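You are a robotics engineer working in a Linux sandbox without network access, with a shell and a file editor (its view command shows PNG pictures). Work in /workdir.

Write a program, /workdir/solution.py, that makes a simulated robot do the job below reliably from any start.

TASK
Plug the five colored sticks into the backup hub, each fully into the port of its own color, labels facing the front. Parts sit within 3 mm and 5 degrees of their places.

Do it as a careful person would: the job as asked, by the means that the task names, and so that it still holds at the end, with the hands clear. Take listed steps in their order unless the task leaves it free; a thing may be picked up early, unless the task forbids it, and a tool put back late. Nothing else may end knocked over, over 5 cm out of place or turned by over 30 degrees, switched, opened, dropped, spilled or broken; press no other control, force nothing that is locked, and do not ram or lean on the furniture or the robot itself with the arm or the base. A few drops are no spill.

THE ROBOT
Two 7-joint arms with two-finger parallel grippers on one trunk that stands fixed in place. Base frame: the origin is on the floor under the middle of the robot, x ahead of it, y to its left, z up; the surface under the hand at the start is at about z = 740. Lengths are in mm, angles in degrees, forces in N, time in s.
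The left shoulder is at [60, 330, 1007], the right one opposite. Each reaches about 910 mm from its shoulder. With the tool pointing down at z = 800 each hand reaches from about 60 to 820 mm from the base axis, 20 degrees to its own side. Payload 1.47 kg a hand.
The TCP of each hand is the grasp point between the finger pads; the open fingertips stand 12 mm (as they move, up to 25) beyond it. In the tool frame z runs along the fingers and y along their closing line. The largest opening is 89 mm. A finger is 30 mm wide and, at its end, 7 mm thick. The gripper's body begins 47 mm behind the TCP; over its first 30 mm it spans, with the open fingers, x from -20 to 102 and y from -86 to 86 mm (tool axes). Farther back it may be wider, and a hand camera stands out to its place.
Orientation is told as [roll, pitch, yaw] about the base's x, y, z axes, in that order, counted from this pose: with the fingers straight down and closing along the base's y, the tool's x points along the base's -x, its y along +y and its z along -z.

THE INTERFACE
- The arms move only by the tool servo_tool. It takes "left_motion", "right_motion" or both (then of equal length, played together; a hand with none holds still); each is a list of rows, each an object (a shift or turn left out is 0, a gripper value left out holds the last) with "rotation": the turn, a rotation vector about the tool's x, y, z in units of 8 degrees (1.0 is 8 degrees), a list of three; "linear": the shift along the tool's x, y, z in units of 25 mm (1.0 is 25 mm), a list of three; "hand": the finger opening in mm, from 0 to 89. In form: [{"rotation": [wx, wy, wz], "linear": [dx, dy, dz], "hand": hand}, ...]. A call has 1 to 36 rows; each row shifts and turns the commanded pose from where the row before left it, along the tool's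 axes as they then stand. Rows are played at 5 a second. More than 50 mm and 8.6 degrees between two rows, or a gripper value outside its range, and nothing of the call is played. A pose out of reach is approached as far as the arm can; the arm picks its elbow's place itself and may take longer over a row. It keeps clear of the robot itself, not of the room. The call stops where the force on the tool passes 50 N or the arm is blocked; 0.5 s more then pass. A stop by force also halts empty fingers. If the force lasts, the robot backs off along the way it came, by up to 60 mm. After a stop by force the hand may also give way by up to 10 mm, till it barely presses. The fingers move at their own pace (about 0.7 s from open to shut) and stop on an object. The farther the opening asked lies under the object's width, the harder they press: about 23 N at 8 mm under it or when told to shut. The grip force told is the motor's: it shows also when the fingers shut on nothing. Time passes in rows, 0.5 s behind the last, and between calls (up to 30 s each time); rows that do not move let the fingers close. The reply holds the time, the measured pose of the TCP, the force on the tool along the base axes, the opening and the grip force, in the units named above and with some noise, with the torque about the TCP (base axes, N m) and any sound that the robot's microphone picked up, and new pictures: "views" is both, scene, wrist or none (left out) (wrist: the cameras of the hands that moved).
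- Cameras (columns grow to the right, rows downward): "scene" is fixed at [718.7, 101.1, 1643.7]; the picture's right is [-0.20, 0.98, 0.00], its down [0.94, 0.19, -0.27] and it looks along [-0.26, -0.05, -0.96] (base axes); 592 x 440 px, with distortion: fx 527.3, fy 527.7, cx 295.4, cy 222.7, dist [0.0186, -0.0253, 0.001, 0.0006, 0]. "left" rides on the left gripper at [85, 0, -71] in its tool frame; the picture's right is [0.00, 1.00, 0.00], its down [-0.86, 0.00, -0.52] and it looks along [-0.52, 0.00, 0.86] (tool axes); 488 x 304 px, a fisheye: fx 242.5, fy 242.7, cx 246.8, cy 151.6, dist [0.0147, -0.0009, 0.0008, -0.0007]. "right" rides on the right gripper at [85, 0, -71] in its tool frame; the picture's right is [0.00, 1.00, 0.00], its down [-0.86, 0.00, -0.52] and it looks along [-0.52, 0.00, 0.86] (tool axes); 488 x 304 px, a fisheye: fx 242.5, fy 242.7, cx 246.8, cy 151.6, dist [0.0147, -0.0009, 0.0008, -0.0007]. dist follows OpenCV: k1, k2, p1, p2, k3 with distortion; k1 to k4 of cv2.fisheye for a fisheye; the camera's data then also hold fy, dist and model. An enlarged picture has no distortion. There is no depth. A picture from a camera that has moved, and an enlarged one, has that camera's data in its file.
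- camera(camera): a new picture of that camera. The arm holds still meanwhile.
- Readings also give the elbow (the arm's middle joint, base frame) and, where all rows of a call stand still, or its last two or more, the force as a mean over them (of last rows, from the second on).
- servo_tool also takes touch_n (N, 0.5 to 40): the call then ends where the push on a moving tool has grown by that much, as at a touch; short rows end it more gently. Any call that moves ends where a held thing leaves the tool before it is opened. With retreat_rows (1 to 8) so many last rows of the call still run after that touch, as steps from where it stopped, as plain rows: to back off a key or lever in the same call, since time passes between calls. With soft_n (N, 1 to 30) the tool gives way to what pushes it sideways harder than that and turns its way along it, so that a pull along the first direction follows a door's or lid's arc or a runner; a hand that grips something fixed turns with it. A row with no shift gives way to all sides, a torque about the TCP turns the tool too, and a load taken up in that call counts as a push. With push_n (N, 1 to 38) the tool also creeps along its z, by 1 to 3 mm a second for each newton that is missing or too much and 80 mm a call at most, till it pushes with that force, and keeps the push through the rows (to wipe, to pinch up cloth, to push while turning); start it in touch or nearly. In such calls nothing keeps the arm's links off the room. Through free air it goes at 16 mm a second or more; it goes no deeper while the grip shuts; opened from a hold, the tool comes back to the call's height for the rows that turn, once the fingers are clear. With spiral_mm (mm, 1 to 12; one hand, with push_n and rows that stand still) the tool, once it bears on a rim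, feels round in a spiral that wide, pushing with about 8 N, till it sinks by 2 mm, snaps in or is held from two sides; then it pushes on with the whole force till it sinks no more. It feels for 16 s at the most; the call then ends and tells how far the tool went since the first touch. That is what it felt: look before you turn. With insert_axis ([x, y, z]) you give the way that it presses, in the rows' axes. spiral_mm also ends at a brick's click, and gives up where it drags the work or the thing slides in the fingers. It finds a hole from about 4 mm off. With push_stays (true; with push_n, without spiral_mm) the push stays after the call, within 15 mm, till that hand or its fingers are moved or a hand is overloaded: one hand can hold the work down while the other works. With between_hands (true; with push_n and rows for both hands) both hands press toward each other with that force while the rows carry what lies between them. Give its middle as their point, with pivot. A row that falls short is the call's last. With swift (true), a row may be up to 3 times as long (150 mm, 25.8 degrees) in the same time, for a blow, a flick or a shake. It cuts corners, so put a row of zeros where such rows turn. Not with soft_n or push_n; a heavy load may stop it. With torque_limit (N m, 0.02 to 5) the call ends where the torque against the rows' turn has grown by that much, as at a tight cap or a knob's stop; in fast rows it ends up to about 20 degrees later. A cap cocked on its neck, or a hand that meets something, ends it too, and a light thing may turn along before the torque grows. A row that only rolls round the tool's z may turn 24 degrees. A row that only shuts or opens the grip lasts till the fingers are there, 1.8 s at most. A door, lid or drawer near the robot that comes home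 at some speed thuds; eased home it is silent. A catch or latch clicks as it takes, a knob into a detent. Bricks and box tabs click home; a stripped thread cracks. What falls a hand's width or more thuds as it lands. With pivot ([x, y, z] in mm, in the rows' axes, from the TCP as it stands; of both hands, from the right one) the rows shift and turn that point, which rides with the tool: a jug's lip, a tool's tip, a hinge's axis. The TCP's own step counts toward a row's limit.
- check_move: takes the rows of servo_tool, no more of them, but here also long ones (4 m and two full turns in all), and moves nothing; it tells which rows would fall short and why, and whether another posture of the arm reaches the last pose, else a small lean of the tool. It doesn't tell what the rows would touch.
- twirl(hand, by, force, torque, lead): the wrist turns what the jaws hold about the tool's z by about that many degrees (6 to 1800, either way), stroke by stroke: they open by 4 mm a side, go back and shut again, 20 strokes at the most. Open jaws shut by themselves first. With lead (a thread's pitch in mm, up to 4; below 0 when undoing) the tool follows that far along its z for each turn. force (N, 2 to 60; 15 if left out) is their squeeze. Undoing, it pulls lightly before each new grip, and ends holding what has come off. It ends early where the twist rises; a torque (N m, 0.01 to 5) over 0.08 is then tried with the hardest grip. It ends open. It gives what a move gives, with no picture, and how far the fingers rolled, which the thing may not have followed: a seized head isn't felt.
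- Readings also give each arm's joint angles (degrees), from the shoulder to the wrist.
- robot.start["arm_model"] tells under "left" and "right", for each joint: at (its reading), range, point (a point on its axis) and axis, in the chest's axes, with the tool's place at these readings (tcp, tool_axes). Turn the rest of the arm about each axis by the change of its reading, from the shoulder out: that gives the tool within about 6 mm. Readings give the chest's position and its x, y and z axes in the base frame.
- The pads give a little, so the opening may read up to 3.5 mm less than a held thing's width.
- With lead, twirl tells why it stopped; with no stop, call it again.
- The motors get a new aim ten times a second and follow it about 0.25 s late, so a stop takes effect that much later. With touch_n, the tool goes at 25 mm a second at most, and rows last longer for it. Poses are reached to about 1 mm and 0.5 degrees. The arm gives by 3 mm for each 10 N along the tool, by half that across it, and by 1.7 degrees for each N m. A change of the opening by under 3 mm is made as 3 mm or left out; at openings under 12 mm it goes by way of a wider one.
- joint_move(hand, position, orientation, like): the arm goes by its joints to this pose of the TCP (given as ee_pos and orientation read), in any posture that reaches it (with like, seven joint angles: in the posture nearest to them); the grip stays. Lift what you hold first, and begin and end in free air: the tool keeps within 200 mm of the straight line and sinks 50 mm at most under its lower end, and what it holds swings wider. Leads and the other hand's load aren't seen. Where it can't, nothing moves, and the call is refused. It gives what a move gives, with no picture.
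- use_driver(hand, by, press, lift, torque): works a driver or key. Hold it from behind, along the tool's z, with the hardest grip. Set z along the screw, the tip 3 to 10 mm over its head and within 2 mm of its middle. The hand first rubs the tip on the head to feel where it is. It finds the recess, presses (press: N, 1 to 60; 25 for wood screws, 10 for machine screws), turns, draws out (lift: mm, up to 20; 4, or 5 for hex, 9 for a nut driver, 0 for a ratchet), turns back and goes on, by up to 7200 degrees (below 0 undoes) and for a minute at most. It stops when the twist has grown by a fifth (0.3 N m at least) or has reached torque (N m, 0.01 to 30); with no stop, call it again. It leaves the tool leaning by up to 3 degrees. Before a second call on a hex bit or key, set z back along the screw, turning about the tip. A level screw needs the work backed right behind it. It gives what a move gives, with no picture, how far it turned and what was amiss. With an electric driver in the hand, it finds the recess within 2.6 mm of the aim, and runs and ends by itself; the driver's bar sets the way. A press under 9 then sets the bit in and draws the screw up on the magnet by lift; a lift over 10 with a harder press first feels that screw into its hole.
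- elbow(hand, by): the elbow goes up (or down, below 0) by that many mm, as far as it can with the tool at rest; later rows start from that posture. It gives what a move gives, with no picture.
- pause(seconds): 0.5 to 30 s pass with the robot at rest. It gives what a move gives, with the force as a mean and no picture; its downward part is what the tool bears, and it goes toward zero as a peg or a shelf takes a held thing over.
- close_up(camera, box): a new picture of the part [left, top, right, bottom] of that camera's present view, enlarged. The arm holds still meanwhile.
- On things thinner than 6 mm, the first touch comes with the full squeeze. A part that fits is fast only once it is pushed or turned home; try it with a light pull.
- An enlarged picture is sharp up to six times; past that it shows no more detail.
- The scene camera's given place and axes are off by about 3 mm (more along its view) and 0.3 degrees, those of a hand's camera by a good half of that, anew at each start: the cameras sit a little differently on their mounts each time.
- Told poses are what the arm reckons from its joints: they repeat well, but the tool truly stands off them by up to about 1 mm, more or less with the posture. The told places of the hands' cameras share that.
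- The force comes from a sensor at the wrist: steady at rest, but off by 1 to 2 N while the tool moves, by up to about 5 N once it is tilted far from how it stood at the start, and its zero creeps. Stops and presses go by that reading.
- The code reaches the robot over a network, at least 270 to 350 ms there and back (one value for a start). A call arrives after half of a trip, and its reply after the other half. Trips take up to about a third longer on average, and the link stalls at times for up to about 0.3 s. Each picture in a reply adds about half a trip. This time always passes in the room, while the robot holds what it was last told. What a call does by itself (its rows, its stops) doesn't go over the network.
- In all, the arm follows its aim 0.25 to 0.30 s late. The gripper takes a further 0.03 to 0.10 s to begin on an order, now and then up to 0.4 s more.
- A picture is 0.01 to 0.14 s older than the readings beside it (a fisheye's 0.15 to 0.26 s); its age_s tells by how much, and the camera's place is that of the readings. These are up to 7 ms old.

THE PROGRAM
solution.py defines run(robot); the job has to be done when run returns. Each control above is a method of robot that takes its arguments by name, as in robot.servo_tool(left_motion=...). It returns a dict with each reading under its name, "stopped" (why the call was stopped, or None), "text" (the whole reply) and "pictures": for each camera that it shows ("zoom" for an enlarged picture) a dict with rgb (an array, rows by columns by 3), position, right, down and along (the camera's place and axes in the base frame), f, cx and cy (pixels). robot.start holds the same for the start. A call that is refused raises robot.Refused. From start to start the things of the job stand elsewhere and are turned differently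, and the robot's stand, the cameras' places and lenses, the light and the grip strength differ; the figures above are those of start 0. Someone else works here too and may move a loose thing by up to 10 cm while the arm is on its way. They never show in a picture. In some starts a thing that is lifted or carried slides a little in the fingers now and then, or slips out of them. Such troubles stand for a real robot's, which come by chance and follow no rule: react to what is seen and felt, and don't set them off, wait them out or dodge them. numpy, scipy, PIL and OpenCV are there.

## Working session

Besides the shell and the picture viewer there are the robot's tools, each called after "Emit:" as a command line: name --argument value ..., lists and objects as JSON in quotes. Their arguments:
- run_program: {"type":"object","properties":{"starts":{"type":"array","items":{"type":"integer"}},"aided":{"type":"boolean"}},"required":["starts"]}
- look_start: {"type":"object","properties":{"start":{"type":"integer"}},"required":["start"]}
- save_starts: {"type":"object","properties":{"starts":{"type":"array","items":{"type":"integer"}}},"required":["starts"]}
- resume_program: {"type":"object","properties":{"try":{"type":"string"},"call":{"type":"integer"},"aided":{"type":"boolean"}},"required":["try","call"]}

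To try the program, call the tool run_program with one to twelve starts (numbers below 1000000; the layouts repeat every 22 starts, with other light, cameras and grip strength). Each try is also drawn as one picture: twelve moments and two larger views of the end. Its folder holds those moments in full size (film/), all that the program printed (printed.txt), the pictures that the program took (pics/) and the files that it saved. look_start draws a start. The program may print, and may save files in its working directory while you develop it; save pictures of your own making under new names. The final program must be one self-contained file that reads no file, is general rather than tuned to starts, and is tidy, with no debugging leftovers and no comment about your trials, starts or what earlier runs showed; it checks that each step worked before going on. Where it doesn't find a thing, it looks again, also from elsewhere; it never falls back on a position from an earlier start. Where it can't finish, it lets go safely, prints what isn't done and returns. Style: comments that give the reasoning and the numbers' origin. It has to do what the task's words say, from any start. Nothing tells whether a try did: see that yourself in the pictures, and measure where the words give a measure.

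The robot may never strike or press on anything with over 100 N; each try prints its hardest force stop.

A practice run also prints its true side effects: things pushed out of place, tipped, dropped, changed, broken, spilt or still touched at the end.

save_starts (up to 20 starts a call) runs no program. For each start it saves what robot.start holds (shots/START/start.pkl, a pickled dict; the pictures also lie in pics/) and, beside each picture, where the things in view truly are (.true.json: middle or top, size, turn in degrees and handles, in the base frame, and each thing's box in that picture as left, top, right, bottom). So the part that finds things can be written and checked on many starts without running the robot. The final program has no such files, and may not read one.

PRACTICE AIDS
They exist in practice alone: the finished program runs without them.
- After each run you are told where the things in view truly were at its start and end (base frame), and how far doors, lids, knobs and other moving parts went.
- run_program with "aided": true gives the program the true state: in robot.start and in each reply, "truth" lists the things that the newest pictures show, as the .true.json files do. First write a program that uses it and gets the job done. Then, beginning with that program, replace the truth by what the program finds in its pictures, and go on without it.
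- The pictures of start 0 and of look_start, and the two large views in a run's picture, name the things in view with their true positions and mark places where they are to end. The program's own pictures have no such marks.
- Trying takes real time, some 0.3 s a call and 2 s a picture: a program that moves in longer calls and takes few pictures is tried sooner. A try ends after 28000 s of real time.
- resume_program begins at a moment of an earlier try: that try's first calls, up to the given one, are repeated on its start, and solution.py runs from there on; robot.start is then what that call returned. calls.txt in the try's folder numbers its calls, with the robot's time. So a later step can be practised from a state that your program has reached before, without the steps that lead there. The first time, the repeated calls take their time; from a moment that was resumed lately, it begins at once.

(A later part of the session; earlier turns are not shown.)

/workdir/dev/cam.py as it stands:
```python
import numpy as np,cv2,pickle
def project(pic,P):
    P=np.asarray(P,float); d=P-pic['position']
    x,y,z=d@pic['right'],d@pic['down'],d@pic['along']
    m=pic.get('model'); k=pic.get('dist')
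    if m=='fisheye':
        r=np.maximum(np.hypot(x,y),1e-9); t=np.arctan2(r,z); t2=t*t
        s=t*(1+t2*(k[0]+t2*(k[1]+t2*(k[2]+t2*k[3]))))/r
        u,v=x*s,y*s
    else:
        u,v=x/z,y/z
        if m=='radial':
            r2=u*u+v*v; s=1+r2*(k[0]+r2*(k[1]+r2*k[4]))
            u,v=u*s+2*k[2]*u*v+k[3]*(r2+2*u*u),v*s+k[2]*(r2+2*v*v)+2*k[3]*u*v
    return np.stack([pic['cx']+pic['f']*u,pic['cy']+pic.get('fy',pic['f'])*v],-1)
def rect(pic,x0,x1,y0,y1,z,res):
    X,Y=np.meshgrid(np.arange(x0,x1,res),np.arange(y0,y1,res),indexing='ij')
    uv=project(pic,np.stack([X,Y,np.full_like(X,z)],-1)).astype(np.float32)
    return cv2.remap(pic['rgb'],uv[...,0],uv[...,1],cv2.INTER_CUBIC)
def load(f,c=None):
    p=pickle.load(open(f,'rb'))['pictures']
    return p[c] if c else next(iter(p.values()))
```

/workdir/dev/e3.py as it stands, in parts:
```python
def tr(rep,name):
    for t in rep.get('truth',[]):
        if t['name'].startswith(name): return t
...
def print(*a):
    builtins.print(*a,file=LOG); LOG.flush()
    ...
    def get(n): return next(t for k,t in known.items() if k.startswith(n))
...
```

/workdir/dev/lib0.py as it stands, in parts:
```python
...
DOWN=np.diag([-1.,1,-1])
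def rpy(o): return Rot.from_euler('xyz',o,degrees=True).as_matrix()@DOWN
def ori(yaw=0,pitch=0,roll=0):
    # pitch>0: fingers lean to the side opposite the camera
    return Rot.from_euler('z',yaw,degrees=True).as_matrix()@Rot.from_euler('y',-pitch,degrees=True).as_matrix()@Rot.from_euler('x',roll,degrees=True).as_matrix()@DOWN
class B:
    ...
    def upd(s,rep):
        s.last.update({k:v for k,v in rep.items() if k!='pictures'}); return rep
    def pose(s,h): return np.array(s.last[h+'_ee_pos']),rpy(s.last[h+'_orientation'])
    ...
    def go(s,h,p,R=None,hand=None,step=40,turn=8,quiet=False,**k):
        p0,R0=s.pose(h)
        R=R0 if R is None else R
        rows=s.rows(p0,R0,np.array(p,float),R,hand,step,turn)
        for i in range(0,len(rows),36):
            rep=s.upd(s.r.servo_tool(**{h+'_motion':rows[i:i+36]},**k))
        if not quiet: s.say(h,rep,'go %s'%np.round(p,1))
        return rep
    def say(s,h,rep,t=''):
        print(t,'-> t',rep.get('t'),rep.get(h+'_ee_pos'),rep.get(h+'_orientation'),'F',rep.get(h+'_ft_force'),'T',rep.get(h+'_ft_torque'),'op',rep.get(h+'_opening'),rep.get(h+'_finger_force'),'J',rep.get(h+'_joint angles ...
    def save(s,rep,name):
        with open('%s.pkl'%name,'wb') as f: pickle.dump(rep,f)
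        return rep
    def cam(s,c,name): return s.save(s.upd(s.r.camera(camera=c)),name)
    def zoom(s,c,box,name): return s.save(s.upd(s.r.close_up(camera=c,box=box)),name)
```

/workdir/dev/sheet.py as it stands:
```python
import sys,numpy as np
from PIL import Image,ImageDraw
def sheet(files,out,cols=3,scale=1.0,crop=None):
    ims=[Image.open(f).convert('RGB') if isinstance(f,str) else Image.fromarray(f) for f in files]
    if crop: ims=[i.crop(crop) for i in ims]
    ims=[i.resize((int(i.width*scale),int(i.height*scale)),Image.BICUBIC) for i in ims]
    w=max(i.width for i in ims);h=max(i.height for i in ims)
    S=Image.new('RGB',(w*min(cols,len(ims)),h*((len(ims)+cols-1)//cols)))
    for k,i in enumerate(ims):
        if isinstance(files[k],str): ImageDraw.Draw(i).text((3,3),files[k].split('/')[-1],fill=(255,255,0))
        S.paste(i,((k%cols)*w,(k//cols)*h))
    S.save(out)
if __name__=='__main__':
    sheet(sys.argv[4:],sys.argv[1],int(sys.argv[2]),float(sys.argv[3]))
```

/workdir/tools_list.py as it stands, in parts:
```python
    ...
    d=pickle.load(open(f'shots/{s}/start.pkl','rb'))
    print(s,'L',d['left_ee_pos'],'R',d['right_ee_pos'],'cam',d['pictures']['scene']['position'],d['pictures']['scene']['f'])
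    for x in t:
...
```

```bash
cd /workdir; python3 - <<'E'
import pickle
for s in list(range(0,40)):
    d=pickle.load(open(f'shots/{s}/start.pkl','rb'))
    l,r=d['left_joint angles'],d['right_joint angles']
    if l[6]>-140 or r[6]>-140 or l[6]<-168 or r[6]<-168 or s<2: print(s,l,r,d['left_orientation'],d['right_orientation'])
E
head -8 runs/007_start9/calls.txt; python3 dev/sheet.py pics/s.png 4 0.55 runs/007_start9/film/*0[1-4]*.png 2>&1 | tail -1; ls runs/007_start9/film
```

```text
0 [60.6, -28.8, -32.7, 117.1, -15.1, 87.9, -148.2] [30.4, -5.4, -0.6, 114.9, -0.1, 70.5, -150.2] [0.0, 0.0, 0.0] [0.0, 0.0, 0.0]
1 [37.3, -21.8, -15.1, 119.4, -5.7, 82.0, -156.0] [42.1, -7.8, -13.2, 118.7, -1.9, 68.9, -150.4] [0.2, 0.2, -0.1] [0.0, 0.0, 0.1]
6 [38.6, -17.9, -14.6, 117.9, -4.5, 79.5, -154.4] [79.5, -33.0, -44.1, 114.9, -22.3, 89.9, -139.6] [0.0, 0.0, 0.0] [0.0, -0.1, 0.0]
7 [60.9, -21.9, -22.0, 118.2, -8.1, 82.3, -138.6] [73.0, -43.7, -41.6, 126.8, -27.3, 88.9, -139.2] [0.0, 0.0, 0.0] [0.0, 0.0, 0.0]
8 [38.9, -15.2, -14.5, 126.1, -4.0, 68.6, -153.7] [81.5, -27.7, -50.1, 125.1, -21.7, 74.7, -139.1] [0.0, 0.0, 0.0] [0.0, 0.0, 0.0]
9 [43.0, -16.4, -6.0, 111.9, -1.7, 84.4, -142.7] [-65.4, -39.5, 52.0, 127.6, 30.6, 80.8, 153.8] [0.0, 0.0, 0.0] [0.1, 0.1, 0.0]
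11 [74.2, -25.6, -51.9, 121.2, -20.5, 76.2, -149.6] [83.4, -27.3, -49.2, 118.4, -20.6, 80.8, -138.9] [0.0, 0.0, 0.0] [0.0, 0.0, -0.1]
12 [60.5, -19.3, -21.1, 117.1, -7.0, 81.1, -138.4] [67.8, -21.4, -53.8, 117.5, -17.9, 76.1, -159.6] [0.0, -0.1, -0.1] [-0.2, -0.2, 0.0]
13 [39.8, -12.4, -13.4, 121.1, -3.0, 71.0, -152.4] [79.6, -33.6, -46.6, 122.7, -24.0, 82.4, -138.4] [0.0, 0.0, -0.1] [0.0, -0.1, -0.1]
15 [38.9, -17.0, -14.4, 117.6, -4.2, 78.9, -154.1] [85.4, -23.1, -50.5, 115.0, -18.0, 80.5, -139.7] [0.0, 0.0, 0.0] [0.0, -0.1, -0.1]
16 [57.0, -10.1, -27.1, 114.1, -4.7, 74.9, -148.5] [78.3, -37.0, -42.6, 116.7, -24.3, 91.9, -138.9] [0.0, 0.0, 0.0] [0.0, -0.3, -0.1]
18 [61.4, -25.6, -23.2, 121.0, -9.9, 83.0, -138.5] [104.1, -42.0, -69.9, 118.5, -39.4, 81.3, -132.6] [0.0, 0.0, 0.0] [0.0, 0.1, 0.0]
19 [79.2, -20.9, -53.7, 122.9, -17.7, 70.8, -146.7] [81.7, -27.0, -50.0, 124.4, -21.1, 74.9, -139.1] [0.0, 0.0, 0.0] [-0.1, 0.0, -0.2]
20 [61.3, -26.1, -22.9, 119.3, -9.9, 85.0, -138.7] [111.6, -39.1, -87.2, 101.2, -39.4, 83.0, -149.1] [0.0, 0.0, 0.0] [0.0, -0.1, 0.0]
25 [39.3, -15.6, -14.0, 115.9, -3.8, 79.2, -153.5] [58.1, -26.0, -20.6, 118.9, -8.9, 85.7, -139.9] [0.0, 0.0, 0.0] [0.0, 0.0, -0.1]
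28 [41.0, -8.2, -11.9, 112.7, -1.8, 75.4, -150.3] [78.7, -34.8, -46.0, 123.2, -24.5, 83.3, -138.6] [0.0, 0.0, 0.0] [-0.1, 0.0, 0.0]
29 [60.7, -21.1, -21.4, 114.8, -7.6, 85.0, -138.8] [94.6, -36.8, -67.0, 117.5, -34.0, 80.5, -141.2] [0.0, 0.0, 0.0] [0.1, -0.2, -0.1]
30 [40.9, -8.0, -11.8, 114.0, -1.7, 73.8, -150.3] [83.6, -26.0, -48.5, 114.6, -19.3, 83.7, -139.6] [0.0, 0.0, 0.0] [-0.1, 0.0, 0.0]
31 [61.2, -24.1, -22.4, 116.7, -8.8, 86.0, -138.8] [74.1, -42.1, -43.0, 127.3, -27.3, 86.4, -138.7] [0.0, 0.2, 0.0] [0.0, -0.1, -0.1]
32 [38.5, -17.2, -14.1, 114.9, -4.2, 81.8, -154.3] [82.9, -28.7, -49.1, 120.5, -21.8, 79.8, -138.5] [0.0, 0.0, 0.0] [-0.1, -0.3, 0.0]
33 [39.4, -14.0, -14.0, 122.9, -3.6, 70.7, -153.0] [81.5, -27.9, -50.6, 126.6, -22.2, 73.2, -139.0] [0.0, 0.0, 0.0] [0.0, 0.0, 0.0]
35 [40.3, -11.6, -13.0, 117.1, -2.7, 74.2, -151.9] [74.2, -43.8, -40.4, 122.2, -26.7, 93.5, -139.2] [0.0, 0.0, -0.1] [0.0, 0.0, 0.0]
36 [39.9, -12.3, -13.4, 120.0, -3.0, 72.1, -152.3] [92.0, -42.8, -54.7, 117.9, -33.7, 90.2, -134.0] [0.0, 0.1, 0.0] [0.0, 0.0, -0.1]
37 [37.4, -23.0, -16.3, 126.1, -6.5, 76.2, -156.0] [93.5, -38.8, -64.8, 122.3, -35.4, 78.9, -137.8] [0.0, 0.0, 0.0] [0.0, -0.2, 0.1]
38 [40.1, -12.0, -13.1, 118.1, -2.8, 73.5, -152.1] [76.6, -39.0, -42.3, 119.8, -25.0, 91.0, -139.1] [0.0, -0.1, -0.2] [0.0, 0.0, 0.0]
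1 3.2 s servo_tool
2 6.5 s servo_tool
3 9.4 s servo_tool
4 10.5 s servo_tool
5 10.8 s camera
6 12.7 s servo_tool
7 13.2 s camera
8 14.4 s servo_tool
00_0s.png
01_6s.png
02_17s.png
03_23s.png
04_29s.png
05_34s.png
06_45s.png
07_50s.png
08_56s.png
09_61s.png
10_67s.png
11_67s.png
```

```bash
cd /workdir; cat > dev/e4.py <<'E'
def still(b,h,n=2,hand=None,**k):
    row={} if hand is None else {'hand':hand}
    row.update(rotation=[0,0,0],linear=[0,0,0])
    return b.upd(b.r.servo_tool(**{h+'_motion':[row]*n},**k))
import builtins
LOG=open('log.txt','w')
def print(*a):
    builtins.print(*a,file=LOG); LOG.flush()
def eul(R): return list(Rot.from_matrix(R@DOWN).as_euler('xyz',degrees=True))
def run(robot):
    b=B(robot)
    for h,s in (('left',1),('right',-1)):
        r=b.upd(robot.joint_move(hand=h,position=[400,330*s,1000],orientation=[0,0,180],like=[0,-10,0,125,0,55,0])); b.say(h,r,'jm'); print(r['text'][-200:])
    def pic(c,n,box=None):
        r=b.zoom(c,box,n) if box else b.cam(c,n)
        r['state']={k:v for k,v in b.last.items() if k.startswith(('left','right'))}; b.save(r,n)
    h='right'; R=ori(180,-10)
    b.go(h,[700,-226,880],R,hand=24)
    b.go(h,[730,-226,840],R); b.go(h,[730,-226,803],R,step=15); still(b,h,1,hand=0); b.go(h,[730,-226,850],R,step=15)
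    b.go(h,[480,-60,930],ori(180,0)); still(b,h)
    pic(h,'own'); pic(h,'ownz',[206,160,288,242])
    RL=ori(-90,59); cam=np.array([480,140,905.])
    b.go('left',[450,300,980],ori(-120,10))
    b.go('left',cam-RL@[85,0,-71],RL); still(b,'left')
    pic('left','side'); pic('left','sidez',[206,111,288,193]); pic('left','sidez2',[146,110,346,304])
    b.go(h,[480,-60,930],ori(90+180,0)); still(b,h)
    pic('left','front'); pic('left','frontz',[146,110,346,304])
    b.go(h,[480,-60,930],ori(90,0)) if 0 else None
    b.go(h,[480,-60,930],ori(180,0)); b.go(h,[480,-60,930],ori(90,0)); still(b,h)
    pic('left','back'); pic('left','backz',[146,110,346,304])
    b.go(h,[480,-200,930],ori(180,0)); b.go(h,[450,-300,800],ori(180,0))
    still(b,h,1,hand=32); b.go(h,[450,-300,930]); b.go(h,[480,-60,930],ori(90,0)); still(b,h)
    pic('left','back32'); pic('left','back32z',[146,110,346,304])
    b.go(h,[480,-200,930],ori(180,0),hand=89)
    b.go(h,[390,-300,830],ori(180,0)); still(b,h); pic(h,'lying'); pic(h,'lyingz',[166,20,326,180]); print(b.last['truth'])
E
cat dev/lib0.py dev/e4.py > solution.py
```

```text
(no output)
```

Emit:
run_program --starts '[9]' --aided true

```text
start 9: the program ran to its end; ended at 66 s after 39 calls; force stops 0; side effects: none; picture: runs/008_start9/film.png
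truly, at the start (base frame, mm): first quarter stick middle [730.0, -58.0, 781.0], turned 0.0 degrees; second quarter stick middle [730.0, -226.0, 781.0], turned 180.0 degrees; third quarter stick middle [730.0, 26.0, 781.0], turned 180.0 degrees; fourth quarter stick middle [730.0, -142.0, 781.0], turned 0.0 degrees; tax key stick middle [730.0, -100.0, 781.0], turned 180.0 degrees; backup hub middle [590.0, -100.0, 758.0], turned 90.0 degrees; old white stick middle [730.0, -184.0, 781.0], turned 0.0 degrees
truly, at the end (base frame, mm): first quarter stick middle [730.0, -58.0, 781.0], turned 0.0 degrees; second quarter stick middle [470.0, -300.0, 750.0], turned -1.0 degrees; third quarter stick middle [730.0, 26.0, 781.0], turned 180.0 degrees; fourth quarter stick middle [730.0, -142.0, 781.0], turned 0.0 degrees; tax key stick middle [730.0, -100.0, 781.0], turned 180.0 degrees; backup hub middle [590.0, -100.0, 758.0], turned 90.0 degrees; old black stick middle [730.0, -16.0, 781.0], turned 0.0 degrees; stick rack middle [730.0, -100.0, 752.0], turned 90.0 degrees; old white stick middle [730.0, -184.0, 781.0], turned 0.0 degrees
```

```bash
cd /workdir; cut -c1-230 runs/008_start9/log.txt | grep -v '^chest\|^right_\|^left_' | head -16; python3 - <<'E'
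import sys; sys.path.insert(0,'dev')
from cam import *; from sheet import sheet
d='runs/008_start9/'
sheet([load(d+n+'.pkl')['rgb'] for n in ('ownz','sidez','sidez2','frontz','backz','back32z','lyingz','side')],'pics/s.png',4,0.9)
E
```

```text
jm -> t 3.7 [400.2, 330.5, 999.8] [0.1, -0.1, 179.9] F [0.1, 0.3, 0.1] T [-0.04, 0.01, -0.01] op 88.7 0.1 J [0.4, -26.4, -0.5, 136.6, -0.1, 69.9, 0.0] None
nt angles: [-65.4, -39.5, 52.0, 127.6, 30.6, 80.8, 153.8]
jm -> t 7.9 [400.3, -330.0, 999.9] [0.0, 0.0, 179.8] F [-0.1, -0.4, 0.3] T [0.05, -0.02, 0.0] op 88.7 0.0 J [-0.4, -26.5, 0.3, 136.8, 0.1, 69.7, 0.0] None
0
go [ 700 -226  880] -> t 10.6 [699.7, -225.4, 879.8] [0.0, 9.8, 180.0] F [-0.2, -0.6, 0.0] T [0.1, -0.04, 0.02] op 23.6 0.0 J [6.1, 32.3, 4.5, 90.0, -5.5, 48.3, 13.1] None
go [ 730 -226  840] -> t 12.0 [729.3, -225.5, 840.5] [0.0, 9.9, 180.0] F [-0.5, -0.4, 0.0] T [0.05, -0.06, 0.02] op 23.6 0.1 J [6.2, 41.1, 4.1, 82.2, -5.8, 47.1, 12.7] None
go [ 730 -226  803] -> t 13.6 [730.0, -225.9, 802.2] [0.0, 10.3, 180.0] F [0.1, -0.3, 0.7] T [0.05, 0.02, 0.02] op 23.6 0.1 J [6.4, 44.3, 3.7, 83.6, -6.2, 42.2, 13.1] None
go [ 730 -226  850] -> t 16.7 [730.1, -226.1, 849.7] [0.0, 9.9, 180.0] F [0.1, -0.4, -0.4] T [0.06, 0.03, 0.02] op 12.0 28.1 J [6.2, 40.5, 4.1, 81.7, -5.6, 48.3, 12.5] None
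go [480 -60 930] -> t 19.2 [479.7, -60.8, 930.3] [0.1, 0.1, -179.9] F [-0.1, -0.7, 0.3] T [0.11, -0.02, 0.01] op 12.0 27.8 J [20.9, 7.6, 12.3, 114.2, -2.0, 58.4, 34.0] None
go [450 300 980] -> t 24.2 [450.4, 299.9, 980.5] [0.2, -9.7, -119.8] F [0.0, 0.1, -0.1] T [-0.01, -0.01, 0.0] op 88.7 0.1 J [-6.3, -11.9, 5.6, 126.6, 10.1, 70.3, 55.5] None
go [480.   35.4 941.3] -> t 26.7 [478.9, 36.4, 941.1] [-0.6, -58.8, -89.5] F [0.1, -0.7, 1.5] T [0.25, 0.0, 0.0] op 88.7 0.1 J [4.4, 4.8, 12.4, 130.2, 75.7, 56.8, 54.2] None
go [480 -60 930] -> t 33.0 [480.0, -60.0, 930.2] [0.0, 0.2, -90.2] F [0.2, 0.0, 0.1] T [0.01, 0.02, 0.0] op 12.0 27.8 J [15.5, 7.9, 17.9, 114.1, -2.7, 58.3, -55.1] None
go [480 -60 930] -> t 38.8 [479.6, -60.2, 930.3] [0.1, 0.0, -179.6] F [0.3, -0.4, 0.1] T [0.06, 0.04, 0.0] op 12.0 27.7 J [20.7, 7.8, 12.6, 114.0, -2.1, 58.4, 33.9] None
go [480 -60 930] -> t 42.0 [479.6, -60.3, 930.5] [0.1, 0.1, 90.0] F [0.3, -0.1, 0.3] T [0.01, 0.05, -0.01] op 12.0 27.9 J [25.8, 7.7, 7.2, 113.8, -1.1, 58.7, 123.5] None
go [ 480 -200  930] -> t 47.7 [479.2, -200.1, 929.4] [-0.1, 0.1, 179.5] F [0.0, -0.3, 0.1] T [0.05, 0.0, 0.01] op 12.0 27.6 J [15.8, -3.4, 1.4, 127.4, 0.2, 55.9, 17.6] None
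go [ 450 -300  800] -> t 49.7 [450.4, -299.6, 799.4] [0.0, 0.0, -180.0] F [0.4, -0.6, 0.0] T [0.08, 0.05, 0.0] op 12.0 28.4 J [9.3, 3.3, -4.8, 144.9, 0.6, 31.8, 3.9] None
```

View /workdir/pics/s.png

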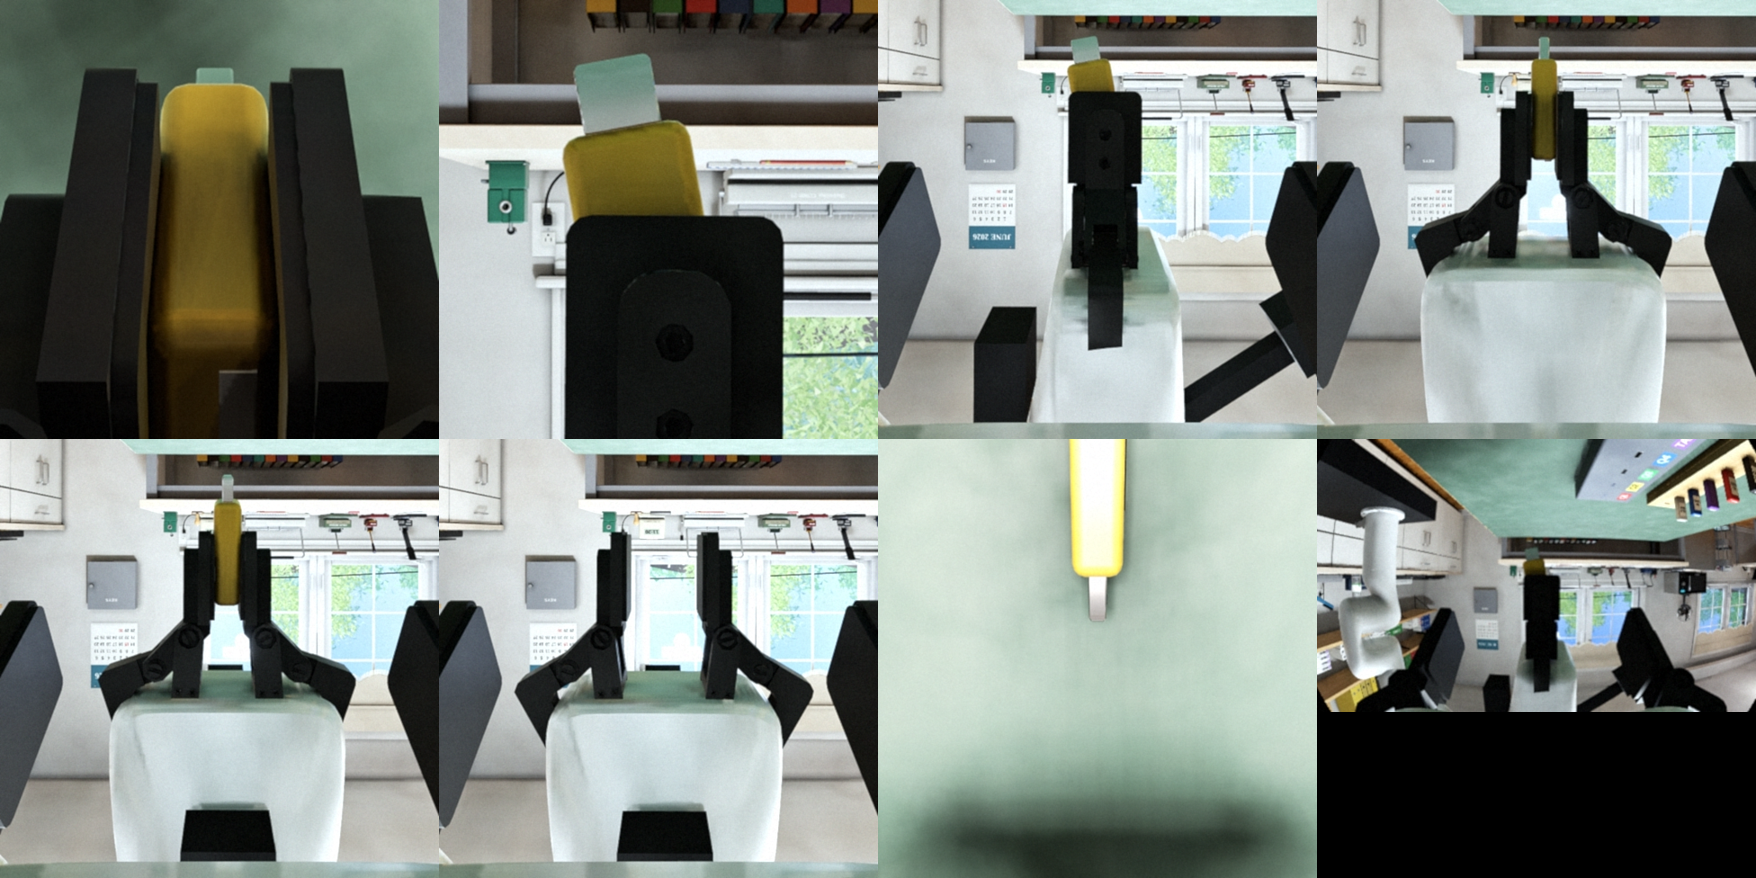

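```bash
cd /workdir; python3 - <<'E'
import sys; sys.path.insert(0,'dev')
from cam import *; from sheet import sheet; from lib0 import rpy
d='runs/008_start9/'
def view(n,axis,off,a0,a1,z0,z1,s):
    r=pickle.load(open(d+n+'.pkl','rb')); pic=next(iter(r['pictures'].values())); st=r['state']
    p=np.array(st['right_ee_pos']);R=rpy(st['right_orientation'])
    Z,A=np.meshgrid(np.arange(z0,z1,1/s),np.arange(a0,a1,1/s),indexing='ij')
    L=np.stack([A,np.full_like(A,off),Z],-1) if axis=='x' else np.stack([np.full_like(A,off),A,Z],-1)
    uv=project(pic,p+L@R.T).astype(np.float32)
    im=cv2.remap(pic['rgb'],uv[...,0],uv[...,1],cv2.INTER_CUBIC)
    im=(255*(im/255.)**0.55).astype(np.uint8)
    for a in range(a0,a1,10): cv2.line(im,(int((a-a0)*s),0),(int((a-a0)*s),im.shape[0] if a%50==0 else 12),(255,0,0),1)
    for z in range(z0,z1,10):
        cv2.line(im,(0,int((z-z0)*s)),(im.shape[1] if z%50==0 else 12,int((z-z0)*s)),(255,0,0),1); cv2.putText(im,str(z),(14,int((z-z0)*s)+4),0,0.35,(255,0,0))
    return im
sheet([view('sidez2','x',13,-70,110,-90,60,4)[:,:600],view('frontz','y',10,-70,80,-90,60,4),view('back32z','y',-10,-70,80,-90,60,4)],'pics/s.png',3)
E
```

```text
(no output)
```

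View /workdir/pics/s.png

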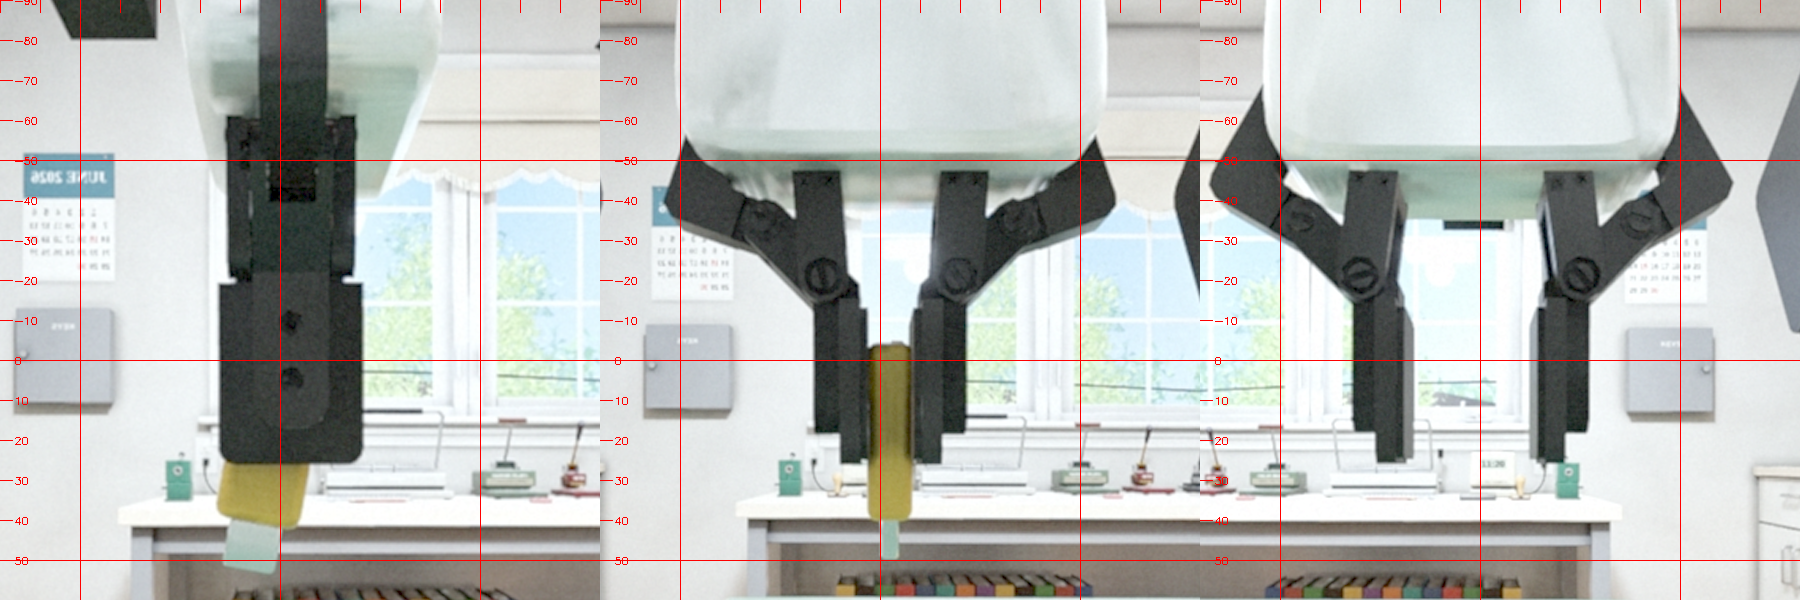

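```bash
cd /workdir; cat > dev/p1_geo.py <<'E'
"""Plug five colored sticks from a rack into the matching ports of the backup hub.

Lengths are in mm, angles in degrees, forces in N. Places are in the robot's base frame.
"""
from collections import namedtuple
from itertools import permutations, product

import cv2
import numpy as np
from scipy.optimize import least_squares
from scipy.spatial.transform import Rotation

# ---------------------------------------------------------------------------------------
# The things' own measures
# ---------------------------------------------------------------------------------------
TABLE_Z = 740.0

# Hub frame: origin in the middle of its top, x toward the front, y along the row of ports.
# The front is the side from which the tags and the maker's name read; the tags lie there.
HUB_SIZE = np.array([100.0, 240.0, 36.0])
HUB_Z = TABLE_Z + HUB_SIZE[2]
PORTS = np.array([[-6.0, 44.0 * i, 0.0] for i in range(-2, 3)])
TAGS = PORTS + [34.0, 0.0, 0.0]
PORT_SIZE = (6.3, 14.0)     # along the middle of the thin bright frame
TAG_SIZE = (18.0, 32.0)

# Rack frame: origin in the middle of its top, y along the row of seven slots.
RACK_SIZE = np.array([70.0, 300.0, 24.0])
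RACK_Z = TABLE_Z + RACK_SIZE[2]
SLOTS = np.array([[0.0, 42.0 * i, 0.0] for i in range(-3, 4)])

# Stick frame: origin in the middle of the body, y out of the label, z away from the plug.
BODY = np.array([10.0, 6.0, 22.5])      # half sizes
ROUNDING = 2.2                          # radius of the body's edges
PLUG = np.array([6.0, 2.25, 6.0])       # half sizes
TIP = np.array([0.0, 0.0, -BODY[2] - 2 * PLUG[2]])
HOME_DEPTH = 11.5                       # how deep the plug sits in a port or a slot

# Hue of each stick's plastic; the tags are printed in about the same hues.
HUES = {"red": 0.0, "yellow": 50.0, "green": 140.0, "blue": 218.0, "purple": 270.0}

X, Y, Z = np.eye(3)
SIGNS = np.array(list(product((-1.0, 1.0), repeat=3)))


# ---------------------------------------------------------------------------------------
# Geometry
# ---------------------------------------------------------------------------------------
class Pose(namedtuple("Pose", "p R")):
    """A place p and axes R (as columns)."""

    def at(self, points):
        """Points of this frame, told in the outer one."""
        return np.asarray(points, float) @ self.R.T + self.p

    def local(self, points):
        """Points of the outer frame, told in this one."""
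        return (np.asarray(points, float) - self.p) @ self.R

    def inverse(self):
        return Pose(-self.p @ self.R, self.R.T)

    def shifted(self, by):
        return Pose(self.p + by, self.R)

    def __mul__(self, other):
        return Pose(self.at(other.p), self.R @ other.R)


Box = namedtuple("Box", "pose half")


def turn(vector):
    """The rotation matrix of a rotation vector."""
    return Rotation.from_rotvec(vector, degrees=True).as_matrix()


def turn_between(a, b):
    """The rotation vector, in the axes a, that leads to the axes b."""
    return Rotation.from_matrix(a.T @ b).as_rotvec(degrees=True)


def norm(v):
    return np.linalg.norm(v, axis=-1)


def unit(v):
    return v / np.maximum(norm(v), 1e-9)[..., None]


def wrap(angle):
    return (angle + 180.0) % 360.0 - 180.0


def angle_between(a, b):
    return np.degrees(np.arccos(np.clip(np.sum(unit(a) * unit(b), axis=-1), -1.0, 1.0)))


def heading(v):
    return np.degrees(np.arctan2(v[1], v[0]))


def level_pose(x, y, z, yaw):
    return Pose(np.array([x, y, z], float), turn(Z * yaw))


def box_in(pose, middle, half):
    return Box(Pose(pose.at(middle), pose.R), np.asarray(half, float))


def block_under(top, size):
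    """The box of the hub or the rack, given the frame on its top."""
    return box_in(top, [0.0, 0.0, -size[2] / 2], size / 2)


def stick_boxes(stick):
    return [Box(stick, BODY), box_in(stick, TIP + Z * PLUG[2], PLUG)]


def box_distance(box, points):
    """Distance of points from a box, below 0 inside."""
    d = np.abs(box.pose.local(points)) - box.half
    return norm(np.maximum(d, 0.0)) + np.minimum(d.max(axis=-1), 0.0)


def hidden(eye, points, boxes):
    """Which of the points lie behind one of the boxes, seen from the eye."""
    points = np.asarray(points, float)
    result = np.zeros(points.shape[:-1], bool)
    for box in boxes:
        start = box.pose.local(eye)
        ray = box.pose.local(points) - start
        ray[np.abs(ray) < 1e-9] = 1e-9
        a, b = (-box.half - start) / ray, (box.half - start) / ray
        enters, leaves = np.minimum(a, b).max(axis=-1), np.maximum(a, b).min(axis=-1)
        result |= (enters < leaves) & (enters < 1.0) & (leaves > 0.0)
    return result


# ---------------------------------------------------------------------------------------
# Pictures
# ---------------------------------------------------------------------------------------
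class View:
    """A picture with its camera.

    `mount` corrects the camera's told place: a shift and a turn in the camera's own axes.
    """

    def __init__(self, picture, mount=(0.0,) * 6):
        self.picture = picture
        self.rgb = np.asarray(picture["rgb"], np.float32)
        axes = np.column_stack([picture[k] for k in ("right", "down", "along")])
        told = Pose(np.asarray(picture["position"], float), axes)
        self.pose = told * Pose(np.asarray(mount[:3]), turn(mount[3:]))
        self.eye = self.pose.p

    def project(self, points):
        pic = self.picture
        x, y, z = np.moveaxis(self.pose.local(points), -1, 0)
        k = pic.get("dist")
        if pic.get("model") == "fisheye":
            r = np.maximum(np.hypot(x, y), 1e-9)
            t = np.minimum(np.arctan2(r, z), 1.6)
            s = t * np.polyval([k[3], k[2], k[1], k[0], 1.0], t * t) / r
            u, v = x * s, y * s
        else:
            u, v = x / np.maximum(z, 1e-3), y / np.maximum(z, 1e-3)
            if k is not None:
                r2 = np.minimum(u * u + v * v, 1.5)
                s = np.polyval([k[4], k[1], k[0], 1.0], r2)
                u, v = (u * s + 2 * k[2] * u * v + k[3] * (r2 + 2 * u * u),
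                        v * s + 2 * k[3] * u * v + k[2] * (r2 + 2 * v * v))
        return np.stack([pic["cx"] + pic["f"] * u,
                         pic["cy"] + pic.get("fy", pic["f"]) * v], axis=-1)

    def shows(self, points, margin=1.0):
        uv = self.project(points)
        size = np.array(self.rgb.shape[1::-1]) - 1
        return np.all((uv >= margin) & (uv <= size - margin), axis=-1)

    def colors(self, points):
        """The colors seen at points (an array of shape (3), (n, 3) or (n, m, 3))."""
        uv = np.clip(self.project(points), -9, 9999).astype(np.float32)
        grid = uv if uv.ndim == 3 else uv.reshape(1, -1, 2)
        rgb = cv2.remap(self.rgb, grid, None, cv2.INTER_LINEAR, borderMode=cv2.BORDER_REPLICATE)
        return rgb.reshape(np.shape(points))


def plane_grid(frame, half, step):
    """Points on a frame's x-y plane; rows run along x, columns along y."""
    xs, ys = (step * np.arange(-round(h / step), round(h / step) + 1) for h in half)
    x, y = np.meshgrid(xs, ys, indexing="ij")
    return frame.at(np.stack([x, y, np.zeros_like(x)], axis=-1))


def edge_field(rgb, blur):
    """Each pixel's edge as (cos 2a, sin 2a) of its normal, weighted 0 to 1 by contrast.

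    The doubled angle makes light-on-dark and dark-on-light alike: glare turns a black
    port white. The square root evens out sun and shade.
    """
    image = cv2.GaussianBlur(np.sqrt(rgb + 8.0), (0, 0), blur)
    gx, gy = np.gradient(image, axis=(0, 1))
    field = np.stack([(gx * gx - gy * gy).sum(axis=-1), 2 * (gx * gy).sum(axis=-1)], axis=-1)
    power = np.maximum(norm(field), 1e-9)
    contrast = np.sqrt(power) * blur
    return (field / power[..., None] * (contrast / (contrast + 0.15))[..., None]).astype(np.float32)


def peak(score):
    """Row and column of a score map's top, refined by parabolas."""
    index = np.array(np.unravel_index(np.argmax(score), score.shape))
    result = index.astype(float)
    for axis, step in enumerate(np.eye(2, dtype=int)):
        if 0 < index[axis] < score.shape[axis] - 1:
            a, b, c = (score[tuple(index + k * step)] for k in (-1, 0, 1))
            result[axis] += 0.5 * (a - c) / min(a - 2 * b + c, -1e-9)
    return result


def outline(middle, size, step):
    """Points along a rectangle's sides, and whether each one's normal runs along x."""
    points, along_x = [], []
    for axis, sign in product((0, 1), (-1, 1)):
        count = max(2, round(size[1 - axis] / step))
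        side = np.zeros((count, 3))
        side[:, axis] = sign * size[axis] / 2
        side[:, 1 - axis] = ((np.arange(count) + 0.5) / count - 0.5) * size[1 - axis]
        points.append(side + middle)
        along_x += [axis == 0] * count
    return np.vstack(points), np.array(along_x)


# ---------------------------------------------------------------------------------------
# Finding the hub and the rack
# ---------------------------------------------------------------------------------------
HUB_PRINT = ([((0, 0, 0), HUB_SIZE)] + [(t, TAG_SIZE) for t in TAGS]
             + [(p, PORT_SIZE) for p in PORTS])
RACK_PRINT = [((0, 0, 0), RACK_SIZE)]


def match_print(view, rectangles, near, reach, yaws, step):
    """Look for a level pattern of rectangles within `reach` of the frame `near`.

    Returns the best frame and the share of the pattern that meets an edge there.
    """
    parts = [outline(middle, size, step / 2) for middle, size in rectangles]
    points = np.vstack([p for p, _ in parts])
    normals = np.where(np.concatenate([a for _, a in parts]), 0.0, 90.0)
    radius = int(norm(points).max() / step) + 2
    grid = plane_grid(near, np.asarray(reach) + radius * step, step)
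    field = edge_field(view.colors(grid), 1.0) * view.shows(grid, 3)[..., None]
    best = (None, -1.0)
    for yaw in yaws:
        template = np.zeros((2 * radius + 1, 2 * radius + 1, 2), np.float32)
        cells = np.rint(points @ turn(Z * yaw).T / step).astype(int) + radius
        doubled = np.radians(2 * (normals + yaw))
        np.add.at(template, (cells[:, 0], cells[:, 1]),
                  np.column_stack([np.cos(doubled), np.sin(doubled)]) / len(points))
        score = cv2.matchTemplate(field, template, cv2.TM_CCORR)
        if score.max() > best[1]:
            x, y = (peak(score) - (np.array(score.shape) - 1) / 2) * step
            best = (near * level_pose(x, y, 0.0, yaw), float(score.max()))
    return best


def find_print(view, rectangles, near, reach, swing):
    """A coarse search up to `swing` degrees either way, then a fine one."""
    yaws = np.arange(-swing, swing + 0.1, 2.5)
    frame, _ = match_print(view, rectangles, near, reach, yaws, 2.0)
    return match_print(view, rectangles, frame, (5, 5), np.arange(-2, 2.1, 0.4), 1.0)


def locate_rectangle(view, frame, size, reach):
    """The middle of a printed rectangle near the frame's origin; None unless all sides show."""
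    step = 0.25
    span = np.array(size) / 2 + reach + 1
    grid = plane_grid(frame, span, step)
    pixel = norm(frame.p - view.eye) / view.picture["f"]
    blur = max(0.45, 0.6 * pixel) / step
    field = edge_field(view.colors(grid), blur)[..., 0] * view.shows(grid, 2)
    a, b = (int(round(s / 2 / step)) for s in size)
    across = cv2.blur(field, (2 * b + 1, 1))
    along = cv2.blur(-field, (1, 2 * a + 1))
    n = int(reach / step)
    r, c = np.array(field.shape) // 2
    sides = np.array([m[r + dr - n:r + dr + n + 1, c + dc - n:c + dc + n + 1] for m, dr, dc in
                      ((across, -a, 0), (across, a, 0), (along, 0, -b), (along, 0, b))])
    # The blur merges the two flanks of a port's frame into one peak on its middle line.
    sides = np.array([cv2.GaussianBlur(s, (0, 0), 0.6 / step) for s in sides])
    top = peak(sides.sum(axis=0))
    row, column = np.rint(top).astype(int)
    if sides[:, row, column].min() < 0.18 or np.abs(top - n).max() > n - 1:
        return None
    return frame.at([*((top - n) * step), 0.0])


def hub_marks(view, hub, reach, blockers=()):
    """Ports and tags seen whole, as (place on the hub, direction in the camera's axes)."""
    marks = []
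    for middle, size in HUB_PRINT[1:]:
        rim = hub.at(outline(middle, np.add(size, 3.0), 4.0)[0])
        if not view.shows(rim).all() or hidden(view.eye, rim + Z, blockers).any():
            continue
        found = locate_rectangle(view, Pose(hub.at(middle), hub.R), size, reach)
        if found is not None:
            marks.append((middle, unit(view.pose.local(found))))
    return marks


def mark_errors(camera, hub, marks):
    """How far, on the hub's top, each mark is seen from where it should be."""
    places, directions = (np.array(column) for column in zip(*marks))
    rays = directions @ camera.R.T
    seen = camera.p + rays * ((HUB_Z - camera.p[2]) / rays[:, 2])[:, None]
    return (seen - hub.at(places))[:, :2]


def moved_level(frame, change):
    return frame * level_pose(change[0], change[1], 0.0, change[2])
E
cat > dev/t_hub.py <<'E'
import sys,json,pickle,time; sys.path.insert(0,'dev')
from p1_geo import *
np.set_printoptions(precision=1,suppress=True)
for s in range(0,40):
    d=pickle.load(open(f'shots/{s}/start.pkl','rb')); T={}
    for c in ('scene','left','right'): T.update({t['name']:t for t in json.load(open(f'shots/{s}/pics/000_{c}.true.json'))['things']})
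    v=View(d['pictures']['scene']); t0=time.time()
    h,sh=find_print(v,HUB_PRINT,level_pose(600,0,HUB_Z,0),(260,380),180)
    r,sr=find_print(v,RACK_PRINT,level_pose(600,0,RACK_Z,0),(300,380),90)
    th=T['backup hub']; tr=T['tax key stick']
    print(s,'hub',h.p[:2]-th['centre'][:2],'%.1f %.2f'%(heading(h.R[:,0]),sh),'rack',r.p[:2]-tr['centre'][:2],'%.1f %.2f'%(wrap(heading(r.R[:,0])-tr['yaw']+180),sr),'%.1fs'%(time.time()-t0))
E
python3 dev/t_hub.py | awk '{printf "%s%s", $0, (NR%2? " | ":"\n")}'
```

```text
0 hub [-1.7 -1.7] -0.0 0.60 rack [-1.9 -1.8] 0.0 0.91 6.4s | 1 hub [-0.7 -1.6] -0.4 0.63 rack [-0.2 -1.1] -0.3 0.91 4.9s
2 hub [-4.3  1.9] -0.4 0.69 rack [-3.1  1.6] -0.6 0.92 4.4s | 3 hub [2.8 2.9] -0.4 0.69 rack [3.9 2.4] -0.3 0.93 5.3s
4 hub [ 4.2 -1.9] -0.0 0.61 rack [ 5.9 -2.1] -0.2 0.88 4.4s | 5 hub [-1.2 -2.3] -0.0 0.61 rack [-0.8 -3.2] 0.0 0.90 4.9s
6 hub [-0.7  0.5] -0.4 0.67 rack [-0.1  1. ] -0.2 0.92 4.7s | 7 hub [ 3.  -0.5] -0.0 0.64 rack [4.9 0.2] 0.0 0.91 4.9s
8 hub [-2.4  2. ] -0.0 0.62 rack [-2.9  1.7] 0.0 0.91 4.5s | 9 hub [-1.8 -5.1] -0.0 0.64 rack [-1.3 -5.1] 0.0 0.91 5.8s
10 hub [-1.5 -3.7] -0.0 0.63 rack [-0.9 -4. ] 0.0 0.92 4.9s | 11 hub [1.1 1. ] -0.0 0.64 rack [2. 1.] 0.0 0.92 4.8s
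12 hub [-0.9 -0.4] -0.0 0.65 rack [-0.2 -1. ] -0.4 0.93 5.2s | 13 hub [ 2.8 -2.8] -0.0 0.59 rack [ 2.2 -3.4] 0.0 0.91 4.8s
14 hub [-0.8  2.5] -0.4 0.64 rack [0.2 2.5] 0.0 0.92 4.8s | 15 hub [-1.9 -3.4] -0.4 0.68 rack [-1.1 -4.1] 0.0 0.90 5.8s
16 hub [-0.3  4.7] -0.8 0.63 rack [0.5 4.7] 0.0 0.92 5.4s | 17 hub [ 0.  -7.6] -0.4 0.67 rack [ 0.9 -8. ] 0.0 0.93 5.3s
18 hub [-2.6 -4.3] -0.0 0.62 rack [-2.7 -5.1] 0.0 0.91 5.8s | 19 hub [0.  0.5] -0.4 0.67 rack [ 1.5 -0.1] 0.0 0.93 5.6s
20 hub [-3.8 -3.9] -0.0 0.62 rack [-5.  -4.1] 0.0 0.93 6.8s | 21 hub [-2. -2.] -0.4 0.67 rack [-1.2 -2.8] 0.0 0.92 5.3s
22 hub [-3.3 -4.3] -0.0 0.60 rack [-3.7 -4.7] 0.0 0.92 5.9s | 23 hub [3.1 0.8] -0.0 0.64 rack [3.4 1.4] -0.3 0.93 5.6s
24 hub [-1.5 -4.2] -0.0 0.63 rack [-0.9 -3.7] -0.2 0.91 5.0s | 25 hub [-1.1 -2.4] -0.0 0.62 rack [-0.8 -2.2] 0.1 0.89 5.7s
26 hub [-2.2  2.3] -0.4 0.61 rack [-1.1  2.3] -0.2 0.92 5.7s | 27 hub [-7.  -2.2] 0.4 0.66 rack [-6.9 -1.9] 0.4 0.92 5.8s
28 hub [-0.4  5.1] -0.0 0.66 rack [-0.2  6.1] -0.3 0.91 6.5s | 29 hub [ 5.2 -4.4] -0.8 0.61 rack [ 5.8 -6. ] -0.4 0.91 5.1s
30 hub [-2.4  2.6] 0.4 0.63 rack [-2.7  2.4] 0.0 0.92 6.0s | 31 hub [0.8 5.2] -0.0 0.70 rack [2.2 5.2] 0.0 0.92 5.9s
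32 hub [-0.3  9.6] -0.0 0.66 rack [0.7 9.4] -0.4 0.92 6.7s | 33 hub [-0.2 -5.2] -0.0 0.66 rack [ 0.2 -5.1] 0.4 0.92 6.0s
34 hub [ 0.9 -1.1] -0.0 0.64 rack [ 1.  -2.7] -0.4 0.93 6.2s | 35 hub [1.9 2.6] -0.0 0.64 rack [0.7 2.8] 0.0 0.93 5.4s
36 hub [-2.6 -3.6] -0.0 0.67 rack [-1.4 -3.7] 0.0 0.93 4.9s | 37 hub [ 4.4 -2. ] 0.4 0.69 rack [ 5.3 -1.7] 0.4 0.93 6.0s
38 hub [-2.4  3.3] -0.0 0.62 rack [-2.4  2.8] 0.0 0.91 5.9s | 39 hub [-4.1 -1.7] -0.0 0.53 rack [-4.8 -1.1] 0.0 0.90 6.1s
```

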